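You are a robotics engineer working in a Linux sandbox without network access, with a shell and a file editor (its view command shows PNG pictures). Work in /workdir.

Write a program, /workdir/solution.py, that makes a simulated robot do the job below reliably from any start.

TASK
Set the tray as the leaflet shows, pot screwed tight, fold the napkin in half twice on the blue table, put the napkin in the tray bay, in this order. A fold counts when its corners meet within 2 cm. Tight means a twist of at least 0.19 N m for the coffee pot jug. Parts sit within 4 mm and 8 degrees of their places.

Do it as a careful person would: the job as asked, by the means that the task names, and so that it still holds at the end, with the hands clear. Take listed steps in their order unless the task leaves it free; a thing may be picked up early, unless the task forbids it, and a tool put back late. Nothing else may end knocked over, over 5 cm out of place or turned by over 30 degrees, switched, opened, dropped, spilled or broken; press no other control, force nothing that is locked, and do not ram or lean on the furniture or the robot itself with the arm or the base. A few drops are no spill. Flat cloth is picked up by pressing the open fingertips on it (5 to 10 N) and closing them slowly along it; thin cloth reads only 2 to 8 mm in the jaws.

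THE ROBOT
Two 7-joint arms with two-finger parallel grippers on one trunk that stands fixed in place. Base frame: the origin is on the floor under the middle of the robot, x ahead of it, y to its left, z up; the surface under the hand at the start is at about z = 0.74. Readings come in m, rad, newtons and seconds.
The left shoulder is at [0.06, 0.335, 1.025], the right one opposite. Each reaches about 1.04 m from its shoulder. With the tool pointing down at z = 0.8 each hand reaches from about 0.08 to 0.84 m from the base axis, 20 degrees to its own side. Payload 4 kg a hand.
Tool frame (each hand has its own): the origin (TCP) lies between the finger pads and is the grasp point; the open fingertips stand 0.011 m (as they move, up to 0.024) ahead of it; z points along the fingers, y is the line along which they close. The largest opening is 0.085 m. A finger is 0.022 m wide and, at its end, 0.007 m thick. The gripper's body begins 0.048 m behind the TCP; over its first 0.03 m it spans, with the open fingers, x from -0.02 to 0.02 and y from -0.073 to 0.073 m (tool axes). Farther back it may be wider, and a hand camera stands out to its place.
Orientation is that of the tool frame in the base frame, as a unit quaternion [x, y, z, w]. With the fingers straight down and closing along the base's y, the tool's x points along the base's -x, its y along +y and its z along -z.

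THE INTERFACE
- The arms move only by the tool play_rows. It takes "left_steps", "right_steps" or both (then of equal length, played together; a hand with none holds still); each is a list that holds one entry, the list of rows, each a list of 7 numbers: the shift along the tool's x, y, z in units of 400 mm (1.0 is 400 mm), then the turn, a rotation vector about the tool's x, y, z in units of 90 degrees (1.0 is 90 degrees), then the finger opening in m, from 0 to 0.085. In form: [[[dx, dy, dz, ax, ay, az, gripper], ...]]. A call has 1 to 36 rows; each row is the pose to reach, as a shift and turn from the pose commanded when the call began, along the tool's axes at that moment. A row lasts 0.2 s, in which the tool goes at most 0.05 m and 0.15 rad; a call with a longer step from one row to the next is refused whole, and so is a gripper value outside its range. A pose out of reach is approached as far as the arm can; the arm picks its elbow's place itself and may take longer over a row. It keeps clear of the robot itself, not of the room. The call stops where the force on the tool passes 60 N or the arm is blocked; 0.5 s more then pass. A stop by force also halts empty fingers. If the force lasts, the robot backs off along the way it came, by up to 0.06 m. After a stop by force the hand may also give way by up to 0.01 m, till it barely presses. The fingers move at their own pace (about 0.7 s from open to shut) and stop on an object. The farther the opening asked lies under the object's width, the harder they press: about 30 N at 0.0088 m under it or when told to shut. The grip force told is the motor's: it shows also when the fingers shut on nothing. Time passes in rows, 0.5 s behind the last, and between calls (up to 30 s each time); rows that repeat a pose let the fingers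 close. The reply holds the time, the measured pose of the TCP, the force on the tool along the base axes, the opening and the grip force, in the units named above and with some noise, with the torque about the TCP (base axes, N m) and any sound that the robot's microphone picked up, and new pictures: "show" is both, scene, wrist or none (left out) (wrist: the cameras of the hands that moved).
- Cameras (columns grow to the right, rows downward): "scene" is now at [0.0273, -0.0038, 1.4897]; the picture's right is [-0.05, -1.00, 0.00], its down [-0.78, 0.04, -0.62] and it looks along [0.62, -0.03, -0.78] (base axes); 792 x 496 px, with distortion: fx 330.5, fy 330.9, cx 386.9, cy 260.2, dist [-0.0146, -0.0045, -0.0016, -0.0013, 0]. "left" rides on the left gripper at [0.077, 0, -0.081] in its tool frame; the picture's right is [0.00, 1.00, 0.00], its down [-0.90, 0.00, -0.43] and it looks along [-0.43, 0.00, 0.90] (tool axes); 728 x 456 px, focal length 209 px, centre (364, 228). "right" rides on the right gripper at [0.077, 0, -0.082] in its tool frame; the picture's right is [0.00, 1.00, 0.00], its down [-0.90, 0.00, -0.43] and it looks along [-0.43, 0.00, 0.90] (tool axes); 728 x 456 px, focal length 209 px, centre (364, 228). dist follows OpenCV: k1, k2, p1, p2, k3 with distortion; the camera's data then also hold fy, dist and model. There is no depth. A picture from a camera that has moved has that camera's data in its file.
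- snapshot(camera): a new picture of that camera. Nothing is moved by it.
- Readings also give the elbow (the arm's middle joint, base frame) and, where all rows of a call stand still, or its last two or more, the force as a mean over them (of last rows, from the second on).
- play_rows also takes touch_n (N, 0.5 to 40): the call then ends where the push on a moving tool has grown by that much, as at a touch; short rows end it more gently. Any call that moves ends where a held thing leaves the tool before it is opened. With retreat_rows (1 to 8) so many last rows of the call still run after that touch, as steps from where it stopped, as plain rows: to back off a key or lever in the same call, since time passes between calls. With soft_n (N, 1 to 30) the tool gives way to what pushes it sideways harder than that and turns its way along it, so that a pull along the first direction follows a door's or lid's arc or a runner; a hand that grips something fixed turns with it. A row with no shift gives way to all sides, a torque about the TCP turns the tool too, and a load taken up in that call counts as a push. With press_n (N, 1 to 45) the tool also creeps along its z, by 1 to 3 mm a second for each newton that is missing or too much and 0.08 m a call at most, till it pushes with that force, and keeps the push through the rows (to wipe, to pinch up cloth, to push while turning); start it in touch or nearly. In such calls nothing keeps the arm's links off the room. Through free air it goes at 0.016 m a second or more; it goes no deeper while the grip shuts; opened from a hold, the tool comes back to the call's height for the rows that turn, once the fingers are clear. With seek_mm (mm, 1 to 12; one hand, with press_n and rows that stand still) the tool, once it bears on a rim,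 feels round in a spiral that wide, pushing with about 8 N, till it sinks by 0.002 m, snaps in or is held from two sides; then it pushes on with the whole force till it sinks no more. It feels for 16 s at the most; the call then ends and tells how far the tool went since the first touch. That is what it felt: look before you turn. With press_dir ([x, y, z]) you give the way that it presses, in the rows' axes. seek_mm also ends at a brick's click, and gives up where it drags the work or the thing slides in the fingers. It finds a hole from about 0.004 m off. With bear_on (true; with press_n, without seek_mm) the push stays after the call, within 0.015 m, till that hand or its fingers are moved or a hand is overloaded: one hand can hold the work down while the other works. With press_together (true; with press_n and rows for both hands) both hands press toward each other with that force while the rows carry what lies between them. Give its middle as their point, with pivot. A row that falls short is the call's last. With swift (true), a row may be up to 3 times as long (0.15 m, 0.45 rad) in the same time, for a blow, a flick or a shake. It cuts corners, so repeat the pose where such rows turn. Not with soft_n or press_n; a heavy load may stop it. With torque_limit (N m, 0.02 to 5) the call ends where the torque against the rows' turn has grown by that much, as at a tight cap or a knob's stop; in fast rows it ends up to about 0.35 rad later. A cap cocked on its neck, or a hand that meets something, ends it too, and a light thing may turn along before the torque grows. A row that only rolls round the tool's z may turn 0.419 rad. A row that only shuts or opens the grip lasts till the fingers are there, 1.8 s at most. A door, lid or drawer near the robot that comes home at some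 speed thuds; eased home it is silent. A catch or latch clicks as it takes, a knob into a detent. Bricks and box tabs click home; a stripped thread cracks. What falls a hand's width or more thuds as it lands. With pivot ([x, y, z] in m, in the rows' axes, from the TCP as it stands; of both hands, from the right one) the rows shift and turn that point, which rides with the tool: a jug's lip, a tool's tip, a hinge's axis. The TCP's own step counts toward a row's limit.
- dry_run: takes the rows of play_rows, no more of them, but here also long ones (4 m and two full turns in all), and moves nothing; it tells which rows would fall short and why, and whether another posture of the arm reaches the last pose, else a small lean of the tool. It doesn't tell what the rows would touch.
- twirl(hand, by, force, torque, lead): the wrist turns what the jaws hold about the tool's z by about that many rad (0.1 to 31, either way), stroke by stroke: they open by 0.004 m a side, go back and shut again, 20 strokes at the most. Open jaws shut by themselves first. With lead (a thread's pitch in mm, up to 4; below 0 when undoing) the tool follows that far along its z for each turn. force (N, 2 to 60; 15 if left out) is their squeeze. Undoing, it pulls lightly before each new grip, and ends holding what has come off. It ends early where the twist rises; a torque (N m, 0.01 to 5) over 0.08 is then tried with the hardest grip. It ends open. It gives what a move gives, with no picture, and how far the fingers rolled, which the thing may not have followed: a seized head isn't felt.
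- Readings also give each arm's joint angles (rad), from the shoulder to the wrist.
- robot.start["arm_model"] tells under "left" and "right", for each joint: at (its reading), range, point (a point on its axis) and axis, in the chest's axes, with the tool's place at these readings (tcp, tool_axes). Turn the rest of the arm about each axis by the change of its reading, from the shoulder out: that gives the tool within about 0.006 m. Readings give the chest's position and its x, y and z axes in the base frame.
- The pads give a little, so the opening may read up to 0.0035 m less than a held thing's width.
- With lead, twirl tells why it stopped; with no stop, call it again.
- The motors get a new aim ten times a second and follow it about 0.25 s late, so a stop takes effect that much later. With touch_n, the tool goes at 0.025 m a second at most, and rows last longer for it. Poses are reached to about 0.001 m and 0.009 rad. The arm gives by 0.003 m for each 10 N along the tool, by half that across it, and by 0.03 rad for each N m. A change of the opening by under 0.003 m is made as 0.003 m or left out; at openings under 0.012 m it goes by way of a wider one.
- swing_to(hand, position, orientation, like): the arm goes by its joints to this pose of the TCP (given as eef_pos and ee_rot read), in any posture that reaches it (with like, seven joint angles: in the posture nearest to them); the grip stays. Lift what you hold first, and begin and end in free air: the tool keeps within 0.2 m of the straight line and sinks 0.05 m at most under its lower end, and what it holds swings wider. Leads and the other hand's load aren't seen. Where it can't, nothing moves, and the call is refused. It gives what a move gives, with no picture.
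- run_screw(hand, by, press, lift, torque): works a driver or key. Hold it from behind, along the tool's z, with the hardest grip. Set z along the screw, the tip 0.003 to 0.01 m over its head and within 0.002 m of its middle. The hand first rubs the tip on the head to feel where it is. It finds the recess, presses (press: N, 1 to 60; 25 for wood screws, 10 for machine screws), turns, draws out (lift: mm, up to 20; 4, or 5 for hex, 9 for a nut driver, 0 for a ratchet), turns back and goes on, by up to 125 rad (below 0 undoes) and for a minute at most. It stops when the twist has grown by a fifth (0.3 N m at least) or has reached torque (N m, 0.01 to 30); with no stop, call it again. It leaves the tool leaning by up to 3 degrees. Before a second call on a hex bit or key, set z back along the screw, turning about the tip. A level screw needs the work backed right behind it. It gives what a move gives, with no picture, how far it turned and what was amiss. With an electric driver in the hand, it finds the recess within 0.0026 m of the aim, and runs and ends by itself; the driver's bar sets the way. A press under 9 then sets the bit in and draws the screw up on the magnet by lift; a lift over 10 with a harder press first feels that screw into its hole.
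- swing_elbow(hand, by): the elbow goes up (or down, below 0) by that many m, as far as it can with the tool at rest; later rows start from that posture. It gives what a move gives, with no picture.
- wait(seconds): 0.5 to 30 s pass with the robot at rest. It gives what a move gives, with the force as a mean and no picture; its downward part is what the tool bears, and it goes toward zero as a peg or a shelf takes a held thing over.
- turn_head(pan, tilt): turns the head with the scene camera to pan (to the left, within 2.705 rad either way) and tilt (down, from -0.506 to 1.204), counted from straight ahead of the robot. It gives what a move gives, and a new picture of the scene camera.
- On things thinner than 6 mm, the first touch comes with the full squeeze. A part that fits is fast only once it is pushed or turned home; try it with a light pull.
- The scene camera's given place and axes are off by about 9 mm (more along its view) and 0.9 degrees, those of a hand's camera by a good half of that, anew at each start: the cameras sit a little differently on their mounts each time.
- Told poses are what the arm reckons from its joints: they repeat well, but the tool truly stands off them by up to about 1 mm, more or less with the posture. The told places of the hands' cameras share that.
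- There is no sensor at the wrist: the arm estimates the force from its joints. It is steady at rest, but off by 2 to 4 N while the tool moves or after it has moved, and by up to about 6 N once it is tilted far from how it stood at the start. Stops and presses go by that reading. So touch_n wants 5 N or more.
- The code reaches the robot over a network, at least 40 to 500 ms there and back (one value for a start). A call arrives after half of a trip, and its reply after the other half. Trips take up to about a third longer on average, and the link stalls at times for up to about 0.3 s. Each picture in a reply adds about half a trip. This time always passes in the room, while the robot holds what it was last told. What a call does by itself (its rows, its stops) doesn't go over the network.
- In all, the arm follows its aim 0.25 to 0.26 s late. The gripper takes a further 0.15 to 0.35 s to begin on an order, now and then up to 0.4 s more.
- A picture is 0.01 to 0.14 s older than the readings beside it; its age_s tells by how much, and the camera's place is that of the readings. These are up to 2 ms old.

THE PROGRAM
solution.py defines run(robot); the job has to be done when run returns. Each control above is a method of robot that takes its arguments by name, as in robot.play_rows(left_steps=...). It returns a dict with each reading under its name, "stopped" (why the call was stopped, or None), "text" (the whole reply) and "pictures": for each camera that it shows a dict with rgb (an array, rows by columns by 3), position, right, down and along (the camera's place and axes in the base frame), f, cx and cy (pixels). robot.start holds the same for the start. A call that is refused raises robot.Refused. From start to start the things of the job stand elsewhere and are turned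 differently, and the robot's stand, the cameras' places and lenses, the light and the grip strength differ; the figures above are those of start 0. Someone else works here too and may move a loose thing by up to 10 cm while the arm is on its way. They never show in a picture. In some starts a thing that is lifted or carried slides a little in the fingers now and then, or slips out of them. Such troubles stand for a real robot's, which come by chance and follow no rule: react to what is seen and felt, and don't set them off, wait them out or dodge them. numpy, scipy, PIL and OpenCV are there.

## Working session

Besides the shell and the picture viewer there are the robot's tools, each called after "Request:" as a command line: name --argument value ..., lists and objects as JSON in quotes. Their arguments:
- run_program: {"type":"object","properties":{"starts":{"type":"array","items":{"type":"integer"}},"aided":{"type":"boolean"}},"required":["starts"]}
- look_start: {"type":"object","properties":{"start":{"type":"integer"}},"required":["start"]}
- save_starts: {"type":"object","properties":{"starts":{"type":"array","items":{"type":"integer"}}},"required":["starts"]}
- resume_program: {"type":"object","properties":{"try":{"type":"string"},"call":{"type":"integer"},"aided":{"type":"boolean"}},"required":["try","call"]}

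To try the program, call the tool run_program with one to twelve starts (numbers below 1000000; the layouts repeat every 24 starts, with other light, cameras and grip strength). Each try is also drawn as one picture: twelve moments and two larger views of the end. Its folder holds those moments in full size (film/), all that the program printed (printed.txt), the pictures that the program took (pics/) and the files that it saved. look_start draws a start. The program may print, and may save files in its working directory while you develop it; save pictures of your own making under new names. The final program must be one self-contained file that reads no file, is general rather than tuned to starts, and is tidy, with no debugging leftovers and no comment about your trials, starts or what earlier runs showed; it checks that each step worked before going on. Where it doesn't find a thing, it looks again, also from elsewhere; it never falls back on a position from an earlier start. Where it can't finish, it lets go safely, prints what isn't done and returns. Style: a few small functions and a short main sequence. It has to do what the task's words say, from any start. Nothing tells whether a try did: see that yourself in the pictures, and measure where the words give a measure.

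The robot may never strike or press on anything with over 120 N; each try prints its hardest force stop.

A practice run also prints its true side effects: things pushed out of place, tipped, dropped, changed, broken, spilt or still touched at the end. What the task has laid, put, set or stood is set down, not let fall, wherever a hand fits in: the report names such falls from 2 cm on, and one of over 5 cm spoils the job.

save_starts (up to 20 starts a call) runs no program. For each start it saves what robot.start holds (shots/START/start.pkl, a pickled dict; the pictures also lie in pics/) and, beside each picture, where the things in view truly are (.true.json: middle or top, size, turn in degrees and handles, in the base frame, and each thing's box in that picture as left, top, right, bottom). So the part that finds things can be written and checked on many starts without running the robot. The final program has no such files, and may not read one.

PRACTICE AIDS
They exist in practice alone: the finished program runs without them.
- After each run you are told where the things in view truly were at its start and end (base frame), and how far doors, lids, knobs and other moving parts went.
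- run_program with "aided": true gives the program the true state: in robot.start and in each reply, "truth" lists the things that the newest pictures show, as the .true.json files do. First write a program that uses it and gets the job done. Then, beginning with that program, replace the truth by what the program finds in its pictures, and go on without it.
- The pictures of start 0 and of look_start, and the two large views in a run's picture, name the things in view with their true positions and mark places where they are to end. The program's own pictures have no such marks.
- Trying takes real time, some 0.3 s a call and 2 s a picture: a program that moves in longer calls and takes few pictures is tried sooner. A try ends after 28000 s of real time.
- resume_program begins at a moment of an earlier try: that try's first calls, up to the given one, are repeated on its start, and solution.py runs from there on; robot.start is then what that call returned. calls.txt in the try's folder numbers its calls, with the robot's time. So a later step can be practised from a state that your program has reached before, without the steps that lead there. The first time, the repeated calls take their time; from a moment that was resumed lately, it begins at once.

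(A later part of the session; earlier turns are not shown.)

Request:
run_program --starts '[235,259,283,307,331,355,379,403,427,451]' --aided true

```text
start 235: the program ran to its end; ended at 102 s after 38 calls; force stops 0; side effects: none; picture: runs/022_start235/film.png
truly, at the start (base frame, m): coffee pot boiler middle [0.836, -0.073, 0.772], turned -102.0 degrees; coffee funnel middle [0.496, -0.315, 0.779], turned -97.0 degrees; filter gasket middle [0.487, -0.384, 0.762], turned -97.0 degrees; coffee pot lid middle [0.714, -0.078, 0.757], turned -68.0 degrees; demitasse middle [0.477, -0.476, 0.762], turned 150.0 degrees; demitasse middle [0.616, -0.626, 0.762], turned 51.0 degrees; blue sugar bowl middle [0.471, -0.034, 0.758], turned -80.0 degrees; sugar bowl lid middle [0.579, -0.07, 0.755], turned -172.0 degrees; coffee pot jug middle [0.487, -0.141, 0.775], turned 89.0 degrees; napkin middle [0.606, 0.219, 0.74], its own corners [[0.447, 0.374, 0.741], [0.452, 0.071, 0.741], [0.755, 0.07, 0.741], [0.751, 0.372, 0.742]], 100% lying open; blue table top [0.765, -0.1, 0.74], turned -90.0 degrees; tray bay top [0.67, -0.432, 0.745], turned -90.0 degrees; funnel rest middle [0.491, -0.35, 0.759], turned -97.0 degrees; coffee tray middle [0.67, -0.35, 0.75], turned -90.0 degrees
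truly, at the end (base frame, m): coffee pot boiler middle [0.836, -0.073, 0.772], turned -102.0 degrees; coffee funnel middle [0.496, -0.315, 0.779], turned -97.0 degrees; filter gasket middle [0.487, -0.384, 0.762], turned -97.0 degrees; coffee pot lid middle [0.714, -0.078, 0.757], turned -68.0 degrees; demitasse middle [0.477, -0.476, 0.762], turned 150.0 degrees; blue sugar bowl middle [0.471, -0.034, 0.758], turned -80.0 degrees; sugar bowl lid middle [0.579, -0.07, 0.755], turned -172.0 degrees; coffee pot jug middle [0.487, -0.141, 0.775], turned 89.0 degrees; napkin middle [0.541, 0.137, 0.747], its own corners [[0.606, 0.224, 0.741], [0.603, 0.216, 0.741], [0.606, 0.209, 0.741], [0.617, 0.199, 0.742]], 27% lying open; blue table top [0.765, -0.1, 0.74], turned -90.0 degrees; tray bay top [0.67, -0.432, 0.745], turned -90.0 degrees; funnel rest middle [0.491, -0.35, 0.759], turned -97.0 degrees
F1 w0=0.056 ro=0.15 w=[31 72] mv=[29 25 -24 -24] w=[19 65] hz=[34 27 43 32] laid=[4 -13 1][-5 -12 0] free=[4 -13 1][-5 -12 0] top=0.762
F2 w0=0.044 f=4.0 w=4.1 mv=[-14 12 24 -18] legs=[144 -134 -134 127] w=3.6 hz=[14 19 27 37] laid=[14 6 -11 -10] free=[14 6 -11 -9][-2 -6 1 7] top=0.778
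F3 in=0.022 len=[148] w=4.1 mv=[4 4 4 4] w=3.1 hz=[14 19 22 40] laid=[12 4 -3 -13] free=[12 4 -3 -13][-2 -5 -2 9] top=0.778

start 259: the program ran to its end; ended at 101 s after 34 calls; force stops 0; side effects: cafe napkin is still touched; picture: runs/022_start259/film.png
truly, at the start (base frame, m): coffee pot boiler middle [0.836, -0.073, 0.772], turned -102.0 degrees; coffee funnel middle [0.496, -0.315, 0.779], turned -97.0 degrees; filter gasket middle [0.487, -0.384, 0.762], turned -97.0 degrees; coffee pot lid middle [0.714, -0.078, 0.757], turned -68.0 degrees; demitasse middle [0.477, -0.476, 0.762], turned 150.0 degrees; demitasse middle [0.616, -0.626, 0.762], turned 51.0 degrees; blue sugar bowl middle [0.471, -0.034, 0.758], turned -80.0 degrees; sugar bowl lid middle [0.579, -0.07, 0.755], turned -172.0 degrees; coffee pot jug middle [0.487, -0.141, 0.775], turned 89.0 degrees; napkin middle [0.606, 0.219, 0.74], its own corners [[0.447, 0.374, 0.741], [0.452, 0.071, 0.741], [0.755, 0.07, 0.741], [0.751, 0.372, 0.742]], 100% lying open; blue table top [0.765, -0.1, 0.74], turned -90.0 degrees; tray bay top [0.67, -0.432, 0.745], turned -90.0 degrees; funnel rest middle [0.491, -0.35, 0.759], turned -97.0 degrees; coffee tray middle [0.67, -0.35, 0.75], turned -90.0 degrees
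truly, at the end (base frame, m): coffee pot boiler middle [0.836, -0.073, 0.772], turned -102.0 degrees; coffee funnel middle [0.496, -0.315, 0.779], turned -97.0 degrees; filter gasket middle [0.487, -0.384, 0.762], turned -97.0 degrees; coffee pot lid middle [0.714, -0.078, 0.757], turned -68.0 degrees; demitasse middle [0.477, -0.476, 0.762], turned 150.0 degrees; blue sugar bowl middle [0.471, -0.034, 0.758], turned -80.0 degrees; sugar bowl lid middle [0.579, -0.07, 0.755], turned -172.0 degrees; coffee pot jug middle [0.487, -0.141, 0.775], turned 89.0 degrees; napkin middle [0.522, 0.259, 0.827], its own corners [[0.494, 0.299, 0.741], [0.558, 0.259, 0.741], [0.548, 0.245, 0.753], [0.544, 0.286, 0.751]], 11% lying open; blue table top [0.765, -0.1, 0.74], turned -90.0 degrees; tray bay top [0.67, -0.432, 0.745], turned -90.0 degrees
F1 w0=0.056 ro=0.8 w=[20 24] mv=[31 38 -26 -24] w=[20 24] hz=[34 46 48 33] laid=[64 -4 0][31 -44 0] free=[63 -2 0][35 -43 0] top=0.767
F2 w0=0.056 f=4.0 w=4.1 mv=[-5 24 29 -10] legs=[137 -96 -134 129] w=2.0 hz=[17 23 13 38] laid=[13 10 -13 -10] free=[14 10 -14 -10][7 -6 -27 25] top=0.769
F3 in=0.034 len=[158] w=3.2 mv=[3 2 1 3] w=2.0 hz=[1 1 15 14]

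start 283: the program crashed; ended at 0 s after 1 calls; force stops 0; side effects: none; picture: runs/022_start283/film.png
truly, at the start (base frame, m): coffee pot boiler middle [0.836, -0.073, 0.772], turned -102.0 degrees; coffee funnel middle [0.496, -0.315, 0.779], turned -97.0 degrees; filter gasket middle [0.487, -0.384, 0.762], turned -97.0 degrees; coffee pot lid middle [0.714, -0.078, 0.757], turned -68.0 degrees; demitasse middle [0.477, -0.476, 0.762], turned 150.0 degrees; demitasse middle [0.616, -0.626, 0.762], turned 51.0 degrees; blue sugar bowl middle [0.471, -0.034, 0.758], turned -80.0 degrees; sugar bowl lid middle [0.579, -0.07, 0.755], turned -172.0 degrees; coffee pot jug middle [0.487, -0.141, 0.775], turned 89.0 degrees; napkin middle [0.606, 0.219, 0.74], its own corners [[0.447, 0.374, 0.741], [0.452, 0.071, 0.741], [0.755, 0.07, 0.741], [0.751, 0.372, 0.742]], 100% lying open; blue table top [0.765, -0.1, 0.74], turned -90.0 degrees; tray bay top [0.67, -0.432, 0.745], turned -90.0 degrees; funnel rest middle [0.491, -0.35, 0.759], turned -97.0 degrees; coffee tray middle [0.67, -0.35, 0.75], turned -90.0 degrees
truly, at the end (base frame, m): coffee pot boiler middle [0.836, -0.073, 0.772], turned -102.0 degrees; coffee funnel middle [0.496, -0.315, 0.779], turned -97.0 degrees; filter gasket middle [0.487, -0.384, 0.762], turned -97.0 degrees; coffee pot lid middle [0.714, -0.078, 0.757], turned -68.0 degrees; demitasse middle [0.477, -0.476, 0.762], turned 150.0 degrees; demitasse middle [0.616, -0.626, 0.762], turned 51.0 degrees; blue sugar bowl middle [0.471, -0.034, 0.758], turned -80.0 degrees; sugar bowl lid middle [0.579, -0.07, 0.755], turned -172.0 degrees; coffee pot jug middle [0.487, -0.141, 0.775], turned 89.0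 degrees; napkin middle [0.606, 0.219, 0.74], its own corners [[0.447, 0.374, 0.741], [0.452, 0.071, 0.741], [0.755, 0.07, 0.741], [0.751, 0.372, 0.742]], 100% lying open; blue table top [0.765, -0.1, 0.74], turned -90.0 degrees; tray bay top [0.67, -0.432, 0.745], turned -90.0 degrees; funnel rest middle [0.491, -0.35, 0.759], turned -97.0 degrees; coffee tray middle [0.67, -0.35, 0.75], turned -90.0 degrees
Traceback (most recent call last):
  File "solution.py", line 171, in run
    swing(A, [b[0], b[1] - 0.03, 0.9], pose(h, 0.2), like=[-0.3, 0.8, -1, 1.5, 0.8, 1, 0.8]); swing(L, [a[0], a[1], 0.9], pose(h - np.pi, 0), like=[-0.3, 0.8, -1, 1.5, 0.8, 1, 0.8])
    ~~~~~^^^^^^^^^^^^^^^^^^^^^^^^^^^^^^^^^^^^^^^^^^^^^^^^^^^^^^^^^^^^^^^^^^^^^^^^^^^^^^^^^^^
  File "solution.py", line 62, in swing
    return A.read(A.robot.swing_to(hand=A.name, position=[float(x) for x in p], orientation=Rot.from_matrix(R).as_quat().tolist(), like=like or LIKE[A.name]))
                  ~~~~~~~~~~~~~~~~^^^^^^^^^^^^^^^^^^^^^^^^^^^^^^^^^^^^^^^^^^^^^^^^^^^^^^^^^^^^^^^^^^^^^^^^^^^^^^^^^^^^^^^^^^^^^^^^^^^^^^^^^^^^^^^^^^^^^^^^^^^
Refused: it found no way there; nothing moved

start 307: the program ran to its end; ended at 103 s after 38 calls; force stops 0; side effects: none; picture: runs/022_start307/film.png
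truly, at the start (base frame, m): coffee pot boiler middle [0.836, -0.073, 0.772], turned -102.0 degrees; coffee funnel middle [0.496, -0.315, 0.779], turned -97.0 degrees; filter gasket middle [0.487, -0.384, 0.762], turned -97.0 degrees; coffee pot lid middle [0.714, -0.078, 0.757], turned -68.0 degrees; demitasse middle [0.477, -0.476, 0.762], turned 150.0 degrees; demitasse middle [0.616, -0.626, 0.762], turned 51.0 degrees; blue sugar bowl middle [0.471, -0.034, 0.758], turned -80.0 degrees; sugar bowl lid middle [0.579, -0.07, 0.755], turned -172.0 degrees; coffee pot jug middle [0.487, -0.141, 0.775], turned 89.0 degrees; napkin middle [0.606, 0.219, 0.74], its own corners [[0.447, 0.374, 0.741], [0.452, 0.071, 0.741], [0.755, 0.07, 0.741], [0.751, 0.372, 0.742]], 100% lying open; blue table top [0.765, -0.1, 0.74], turned -90.0 degrees; tray bay top [0.67, -0.432, 0.745], turned -90.0 degrees; funnel rest middle [0.491, -0.35, 0.759], turned -97.0 degrees; coffee tray middle [0.67, -0.35, 0.75], turned -90.0 degrees
truly, at the end (base frame, m): coffee pot boiler middle [0.836, -0.073, 0.772], turned -102.0 degrees; coffee funnel middle [0.496, -0.315, 0.779], turned -97.0 degrees; filter gasket middle [0.487, -0.384, 0.762], turned -97.0 degrees; coffee pot lid middle [0.714, -0.078, 0.757], turned -68.0 degrees; demitasse middle [0.477, -0.476, 0.762], turned 150.0 degrees; demitasse middle [0.616, -0.626, 0.762], turned 51.0 degrees; blue sugar bowl middle [0.471, -0.034, 0.758], turned -80.0 degrees; sugar bowl lid middle [0.579, -0.07, 0.755], turned -172.0 degrees; coffee pot jug middle [0.487, -0.141, 0.775], turned 89.0 degrees; napkin middle [0.517, 0.141, 0.747], its own corners [[0.548, 0.239, 0.741], [0.534, 0.231, 0.741], [0.565, 0.232, 0.741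], [0.562, 0.226, 0.746]], 26% lying open; blue table top [0.765, -0.1, 0.74], turned -90.0 degrees; tray bay top [0.67, -0.432, 0.745], turned -90.0 degrees
F1 w0=0.056 ro=0.15 w=[10 24] mv=[30 32 -30 -30] w=[10 24] hz=[30 49 47 49] laid=[-2 0 2][8 -1 0] free=[-2 -1 2][8 0 0] top=0.766
F2 w0=0.056 f=7.0 w=8.8 mv=[-11 13 17 -18] legs=[140 -139 -135 132] w=2.4 hz=[8 14 28 25] laid=[14 4 -16 -1] free=[14 5 -16 -2][-3 -6 5 4] top=0.778
F3 in=0.034 len=[156] w=3.2 mv=[-1 0 1 -2] w=2.8 hz=[12 17 13 28] laid=[7 0 0 -7] free=[7 -1 0 -6][-4 -18 13 10] top=0.769

start 331: the program ran to its end; ended at 77 s after 21 calls; force stops 0; side effects: cafe napkin is still touched; picture: runs/022_start331/film.png
truly, at the start (base frame, m): coffee pot boiler middle [0.836, -0.073, 0.772], turned -102.0 degrees; coffee funnel middle [0.496, -0.315, 0.779], turned -97.0 degrees; filter gasket middle [0.487, -0.384, 0.762], turned -97.0 degrees; coffee pot lid middle [0.714, -0.078, 0.757], turned -68.0 degrees; demitasse middle [0.477, -0.476, 0.762], turned 150.0 degrees; demitasse middle [0.616, -0.626, 0.762], turned 51.0 degrees; blue sugar bowl middle [0.471, -0.034, 0.758], turned -80.0 degrees; sugar bowl lid middle [0.579, -0.07, 0.755], turned -172.0 degrees; coffee pot jug middle [0.487, -0.141, 0.775], turned 89.0 degrees; napkin middle [0.606, 0.219, 0.74], its own corners [[0.447, 0.374, 0.741], [0.452, 0.071, 0.741], [0.755, 0.07, 0.741], [0.751, 0.372, 0.742]], 100% lying open; blue table top [0.765, -0.1, 0.74], turned -90.0 degrees; tray bay top [0.67, -0.432, 0.745], turned -90.0 degrees; funnel rest middle [0.491, -0.35, 0.759], turned -97.0 degrees; coffee tray middle [0.67, -0.35, 0.75], turned -90.0 degrees
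truly, at the end (base frame, m): coffee pot boiler middle [0.836, -0.073, 0.772], turned -102.0 degrees; coffee funnel middle [0.496, -0.315, 0.779], turned -97.0 degrees; filter gasket middle [0.487, -0.384, 0.762], turned -97.0 degrees; coffee pot lid middle [0.714, -0.078, 0.757], turned -68.0 degrees; demitasse middle [0.477, -0.476, 0.762], turned 150.0 degrees; blue sugar bowl middle [0.471, -0.034, 0.758], turned -80.0 degrees; sugar bowl lid middle [0.579, -0.07, 0.755], turned -172.0 degrees; coffee pot jug middle [0.487, -0.141, 0.775], turned 89.0 degrees; napkin middle [0.546, 0.244, 0.826], its own corners [[0.56, 0.299, 0.741], [0.585, 0.209, 0.741], [0.615, 0.265, 0.779], [0.579, 0.284, 0.772]], 13% lying open; blue table top [0.765, -0.1, 0.74], turned -90.0 degrees; tray bay top [0.67, -0.432, 0.745], turned -90.0 degrees
F1 w0=0.046 ro=0.8 w=[22 25] mv=[19 21 -17 -20] w=[22 25] hz=[32 27 31 36] laid=[0 -7 1][-2 -5 0] free=[0 -7 1][-1 -5 0] top=0.756
F2 w0=0.056 f=4.0 w=8.3 mv=[-15 17 24 -19] legs=[140 -131 -130 129] w=8.6 hz=[1 1 40 32]

start 355: the program ran to its end; ended at 61 s after 21 calls; force stops 0; side effects: cafe napkin is still touched; picture: runs/022_start355/film.png
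truly, at the start (base frame, m): coffee pot boiler middle [0.836, -0.073, 0.772], turned -102.0 degrees; coffee funnel middle [0.496, -0.315, 0.779], turned -97.0 degrees; filter gasket middle [0.487, -0.384, 0.762], turned -97.0 degrees; coffee pot lid middle [0.714, -0.078, 0.757], turned -68.0 degrees; demitasse middle [0.477, -0.476, 0.762], turned 150.0 degrees; demitasse middle [0.617, -0.626, 0.762], turned 51.0 degrees; blue sugar bowl middle [0.471, -0.034, 0.758], turned -80.0 degrees; sugar bowl lid middle [0.579, -0.07, 0.755], turned -172.0 degrees; coffee pot jug middle [0.487, -0.141, 0.775], turned 89.0 degrees; napkin middle [0.606, 0.219, 0.74], its own corners [[0.447, 0.374, 0.741], [0.452, 0.072, 0.741], [0.755, 0.07, 0.741], [0.751, 0.372, 0.742]], 100% lying open; blue table top [0.765, -0.1, 0.74], turned -90.0 degrees; tray bay top [0.67, -0.432, 0.745], turned -90.0 degrees; funnel rest middle [0.491, -0.35, 0.759], turned -97.0 degrees; coffee tray middle [0.67, -0.35, 0.75], turned -90.0 degrees
truly, at the end (base frame, m): coffee pot boiler middle [0.836, -0.073, 0.772], turned -102.0 degrees; coffee funnel middle [0.496, -0.315, 0.779], turned -97.0 degrees; filter gasket middle [0.487, -0.384, 0.762], turned -97.0 degrees; coffee pot lid middle [0.714, -0.078, 0.757], turned -68.0 degrees; demitasse middle [0.477, -0.476, 0.762], turned 150.0 degrees; blue sugar bowl middle [0.471, -0.034, 0.758], turned -80.0 degrees; sugar bowl lid middle [0.579, -0.07, 0.755], turned -172.0 degrees; coffee pot jug middle [0.487, -0.141, 0.775], turned 89.0 degrees; napkin middle [0.53, 0.245, 0.818], its own corners [[0.569, 0.307, 0.741], [0.537, 0.164, 0.741], [0.597, 0.261, 0.772], [0.569, 0.262, 0.764]], 16% lying open; blue table top [0.765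, -0.1, 0.74], turned -90.0 degrees; tray bay top [0.67, -0.432, 0.745], turned -90.0 degrees
F1 w0=0.046 ro=0.15 w=[20 20] mv=[21 21 -17 -19] w=[20 20] hz=[34 28 31 36] laid=[4 -6 2][4 -6 0] free=[4 -6 2][4 -5 0] top=0.755
F2 w0=0.06 f=7.0 w=9.2 mv=[-11 19 21 -17] legs=[143 -130 -133 131] w=9.6 hz=[1 1 33 25]

start 379: the program ran to its end; ended at 73 s after 21 calls; force stops 0; side effects: cafe napkin is still touched; picture: runs/022_start379/film.png
truly, at the start (base frame, m): coffee pot boiler middle [0.836, -0.073, 0.772], turned -102.0 degrees; coffee funnel middle [0.496, -0.315, 0.779], turned -97.0 degrees; filter gasket middle [0.487, -0.384, 0.762], turned -97.0 degrees; coffee pot lid middle [0.714, -0.078, 0.757], turned -68.0 degrees; demitasse middle [0.477, -0.476, 0.762], turned 150.0 degrees; demitasse middle [0.616, -0.626, 0.762], turned 51.0 degrees; blue sugar bowl middle [0.471, -0.034, 0.758], turned -80.0 degrees; sugar bowl lid middle [0.579, -0.07, 0.755], turned -172.0 degrees; coffee pot jug middle [0.487, -0.141, 0.775], turned 89.0 degrees; napkin middle [0.606, 0.219, 0.74], its own corners [[0.447, 0.374, 0.741], [0.452, 0.071, 0.741], [0.755, 0.07, 0.741], [0.751, 0.372, 0.742]], 100% lying open; blue table top [0.765, -0.1, 0.74], turned -90.0 degrees; tray bay top [0.67, -0.432, 0.745], turned -90.0 degrees; funnel rest middle [0.491, -0.35, 0.759], turned -97.0 degrees; coffee tray middle [0.67, -0.35, 0.75], turned -90.0 degrees
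truly, at the end (base frame, m): coffee pot boiler middle [0.836, -0.073, 0.772], turned -102.0 degrees; coffee funnel middle [0.496, -0.315, 0.779], turned -97.0 degrees; filter gasket middle [0.487, -0.384, 0.762], turned -97.0 degrees; coffee pot lid middle [0.714, -0.078, 0.757], turned -68.0 degrees; blue sugar bowl middle [0.471, -0.034, 0.758], turned -80.0 degrees; sugar bowl lid middle [0.579, -0.07, 0.755], turned -172.0 degrees; coffee pot jug middle [0.487, -0.141, 0.775], turned 89.0 degrees; napkin middle [0.541, 0.258, 0.846], its own corners [[0.594, 0.273, 0.741], [0.598, 0.243, 0.772], [0.583, 0.262, 0.761], [0.601, 0.27, 0.791]], 10% lying open; blue table top [0.765, -0.1, 0.74], turned -90.0 degrees; tray bay top [0.67, -0.432, 0.745], turned -90.0 degrees
F1 w0=0.056 ro=0.8 w=[32 23] mv=[34 10 -27 -32] w=[32 20] hz=[47 9 43 49] laid=[4 -24 1][-28 -26 0] free=[4 -24 1][-28 -25 0] top=0.759
F2 w0=0.056 f=4.0 w=2.9 mv=[-2 23 25 -25] legs=[161 -116 -138 114] w=2.9 hz=[1 34 22 52]

start 403: the program ran to its end; ended at 96 s after 38 calls; force stops 0; side effects: none; picture: runs/022_start403/film.png
truly, at the start (base frame, m): coffee pot boiler middle [0.836, -0.073, 0.772], turned -102.0 degrees; coffee funnel middle [0.496, -0.315, 0.779], turned -97.0 degrees; filter gasket middle [0.487, -0.384, 0.762], turned -97.0 degrees; coffee pot lid middle [0.714, -0.078, 0.757], turned -68.0 degrees; demitasse middle [0.477, -0.476, 0.762], turned 150.0 degrees; demitasse middle [0.616, -0.626, 0.762], turned 51.0 degrees; blue sugar bowl middle [0.471, -0.034, 0.758], turned -80.0 degrees; sugar bowl lid middle [0.579, -0.07, 0.755], turned -172.0 degrees; coffee pot jug middle [0.487, -0.141, 0.775], turned 89.0 degrees; napkin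 middle [0.606, 0.219, 0.74], its own corners [[0.447, 0.374, 0.741], [0.452, 0.071, 0.741], [0.755, 0.07, 0.741], [0.751, 0.372, 0.742]], 100% lying open; blue table top [0.765, -0.1, 0.74], turned -90.0 degrees; tray bay top [0.67, -0.432, 0.745], turned -90.0 degrees; funnel rest middle [0.491, -0.35, 0.759], turned -97.0 degrees; coffee tray middle [0.67, -0.35, 0.75], turned -90.0 degrees
truly, at the end (base frame, m): coffee pot boiler middle [0.836, -0.073, 0.772], turned -102.0 degrees; coffee funnel middle [0.496, -0.315, 0.779], turned -97.0 degrees; filter gasket middle [0.487, -0.384, 0.762], turned -97.0 degrees; coffee pot lid middle [0.714, -0.078, 0.757], turned -68.0 degrees; demitasse middle [0.477, -0.476, 0.762], turned 150.0 degrees; demitasse middle [0.616, -0.626, 0.762], turned 51.0 degrees; blue sugar bowl middle [0.471, -0.034, 0.758], turned -80.0 degrees; sugar bowl lid middle [0.579, -0.07, 0.755], turned -172.0 degrees; coffee pot jug middle [0.487, -0.141, 0.775], turned 89.0 degrees; napkin middle [0.536, 0.193, 0.746], its own corners [[0.564, 0.286, 0.741], [0.596, 0.268, 0.741], [0.592, 0.247, 0.741], [0.564, 0.261, 0.755]], 27% lying open; tray bay top [0.67, -0.432, 0.745], turned -90.0 degrees
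F1 w0=0.04 ro=0.8 w=[24 24] mv=[20 18 -18 -19] w=[24 24] hz=[31 31 32 36] laid=[9 -9 1][2 -9 0] free=[10 -9 1][3 -9 0] top=0.755
F2 w0=0.044 f=4.0 w=3.2 mv=[-12 18 35 -19] legs=[144 -129 -121 127] w=3.2 hz=[15 21 14 34] laid=[12 5 -13 -4] free=[13 5 -13 -4][-2 -2 -5 9] top=0.774
F3 in=0.034 len=[137] w=4.0 mv=[18 20 31 4] w=3.6 hz=[7 17 15 44] laid=[21 2 -18 -5] free=[21 2 -19 -4][-15 17 13 -15] top=0.779

start 427: the program ran to its end; ended at 64 s after 21 calls; force stops 0; side effects: cafe napkin is still touched; picture: runs/022_start427/film.png
truly, at the start (base frame, m): coffee pot boiler middle [0.836, -0.073, 0.772], turned -102.0 degrees; coffee funnel middle [0.496, -0.315, 0.779], turned -97.0 degrees; filter gasket middle [0.487, -0.384, 0.762], turned -97.0 degrees; coffee pot lid middle [0.714, -0.078, 0.757], turned -68.0 degrees; demitasse middle [0.477, -0.476, 0.762], turned 150.0 degrees; demitasse middle [0.616, -0.626, 0.762], turned 51.0 degrees; blue sugar bowl middle [0.471, -0.034, 0.758], turned -80.0 degrees; sugar bowl lid middle [0.579, -0.07, 0.755], turned -172.0 degrees; coffee pot jug middle [0.487, -0.141, 0.775], turned 89.0 degrees; napkin middle [0.606, 0.219, 0.74], its own corners [[0.447, 0.374, 0.741], [0.452, 0.071, 0.741], [0.755, 0.07, 0.741], [0.751, 0.372, 0.742]], 100% lying open; blue table top [0.765, -0.1, 0.74], turned -90.0 degrees; tray bay top [0.67, -0.432, 0.745], turned -90.0 degrees; funnel rest middle [0.491, -0.35, 0.759], turned -97.0 degrees; coffee tray middle [0.67, -0.35, 0.75], turned -90.0 degrees
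truly, at the end (base frame, m): coffee pot boiler middle [0.836, -0.073, 0.772], turned -102.0 degrees; coffee funnel middle [0.496, -0.315, 0.779], turned -97.0 degrees; filter gasket middle [0.487, -0.384, 0.762], turned -97.0 degrees; coffee pot lid middle [0.714, -0.078, 0.757], turned -68.0 degrees; demitasse middle [0.477, -0.476, 0.762], turned 150.0 degrees; blue sugar bowl middle [0.471, -0.034, 0.758], turned -80.0 degrees; sugar bowl lid middle [0.579, -0.07, 0.755], turned -172.0 degrees; coffee pot jug middle [0.487, -0.141, 0.775], turned 89.0 degrees; napkin middle [0.524, 0.242, 0.819], its own corners [[0.549, 0.312, 0.741], [0.534, 0.156, 0.741], [0.588, 0.277, 0.777], [0.561, 0.271, 0.77]], 16% lying open; blue table top [0.765, -0.1, 0.74], turned -90.0 degrees; tray bay top [0.67, -0.432, 0.745], turned -90.0 degrees
F1 w0=0.04 ro=0.15 w=[24 24] mv=[20 18 -17 -19] w=[24 24] hz=[30 30 30 35] laid=[-3 -4 2][3 -4 0] free=[-2 -4 2][3 -4 0] top=0.756
F2 w0=0.05 f=4.0 w=10.4 mv=[-16 16 22 -17] legs=[136 -135 -133 131] w=10.4 hz=[1 1 39 31]

start 451: the program ran to its end; ended at 76 s after 21 calls; force stops 0; side effects: cafe napkin is still touched; picture: runs/022_start451/film.png
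truly, at the start (base frame, m): coffee pot boiler middle [0.836, -0.073, 0.772], turned -102.0 degrees; coffee funnel middle [0.496, -0.315, 0.779], turned -97.0 degrees; filter gasket middle [0.487, -0.384, 0.762], turned -97.0 degrees; coffee pot lid middle [0.714, -0.078, 0.757], turned -68.0 degrees; demitasse middle [0.477, -0.476, 0.762], turned 150.0 degrees; demitasse middle [0.617, -0.626, 0.762], turned 51.0 degrees; blue sugar bowl middle [0.471, -0.034, 0.758], turned -80.0 degrees; sugar bowl lid middle [0.579, -0.07, 0.755], turned -172.0 degrees; coffee pot jug middle [0.487, -0.141, 0.775], turned 89.0 degrees; napkin middle [0.606, 0.219, 0.74], its own corners [[0.447, 0.374, 0.741], [0.452, 0.072, 0.741], [0.755, 0.07, 0.741], [0.751, 0.372, 0.742]], 100% lying open; blue table top [0.765, -0.1, 0.74], turned -90.0 degrees; tray bay top [0.67, -0.432, 0.745], turned -90.0 degrees; funnel rest middle [0.491, -0.35, 0.759], turned -97.0 degrees; coffee tray middle [0.67, -0.35, 0.75], turned -90.0 degrees
truly, at the end (base frame, m): coffee pot boiler middle [0.836, -0.073, 0.772], turned -102.0 degrees; coffee funnel middle [0.496, -0.315, 0.779], turned -97.0 degrees; filter gasket middle [0.487, -0.384, 0.762], turned -97.0 degrees; coffee pot lid middle [0.714, -0.078, 0.757], turned -68.0 degrees; demitasse middle [0.477, -0.476, 0.762], turned 150.0 degrees; blue sugar bowl middle [0.471, -0.034, 0.758], turned -80.0 degrees; sugar bowl lid middle [0.579, -0.07, 0.755], turned -172.0 degrees; coffee pot jug middle [0.487, -0.141, 0.775], turned 89.0 degrees; napkin middle [0.53, 0.242, 0.814], its own corners [[0.581, 0.323, 0.741], [0.55, 0.155, 0.741], [0.571, 0.258, 0.756], [0.596, 0.28, 0.775]], 18% lying open; blue table top [0.765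, -0.1, 0.74], turned -90.0 degrees; tray bay top [0.67, -0.432, 0.745], turned -90.0 degrees
F1 w0=0.056 ro=0.15 w=[21 32] mv=[31 35 -26 -25] w=[21 28] hz=[45 39 42 34] laid=[15 -18 1][3 -19 0] free=[16 -18 1][3 -18 0] top=0.766
F2 w0=0.056 f=7.0 w=10.3 mv=[-11 17 18 -12] legs=[148 -126 -143 129] w=10.3 hz=[1 1 17 36]
```

```bash
cd /workdir; ls; ls dev runs | head -100
```

```text
dev
pics
runs
shots
solution.py
start0
v
dev:
base.py
c0.py
c1.py
c2.py
c3.py
c4.py
c5.py
c6.py
c7.py
c7lib.py
e1.py
e2.py
e3.py
e4.py
e5.py
geo.py
m2.py
m3.py
meas.py
mont.py
tab.py
tab2.py

runs:
003_start0
004_start0
005_start2
006_start2
007_start2
008_start2
009_start2
010_start2
011_start2
012_start2
013_start0
014_start12
015_start14
015_start16
015_start19
016_start19
017_start19
018_start19
019_start19
020_start115
020_start139
020_start163
020_start187
020_start211
020_start43
020_start67
020_start91
021_start19
022_start235
022_start259
022_start283
022_start307
022_start331
022_start355
022_start379
022_start403
022_start427
022_start451
```

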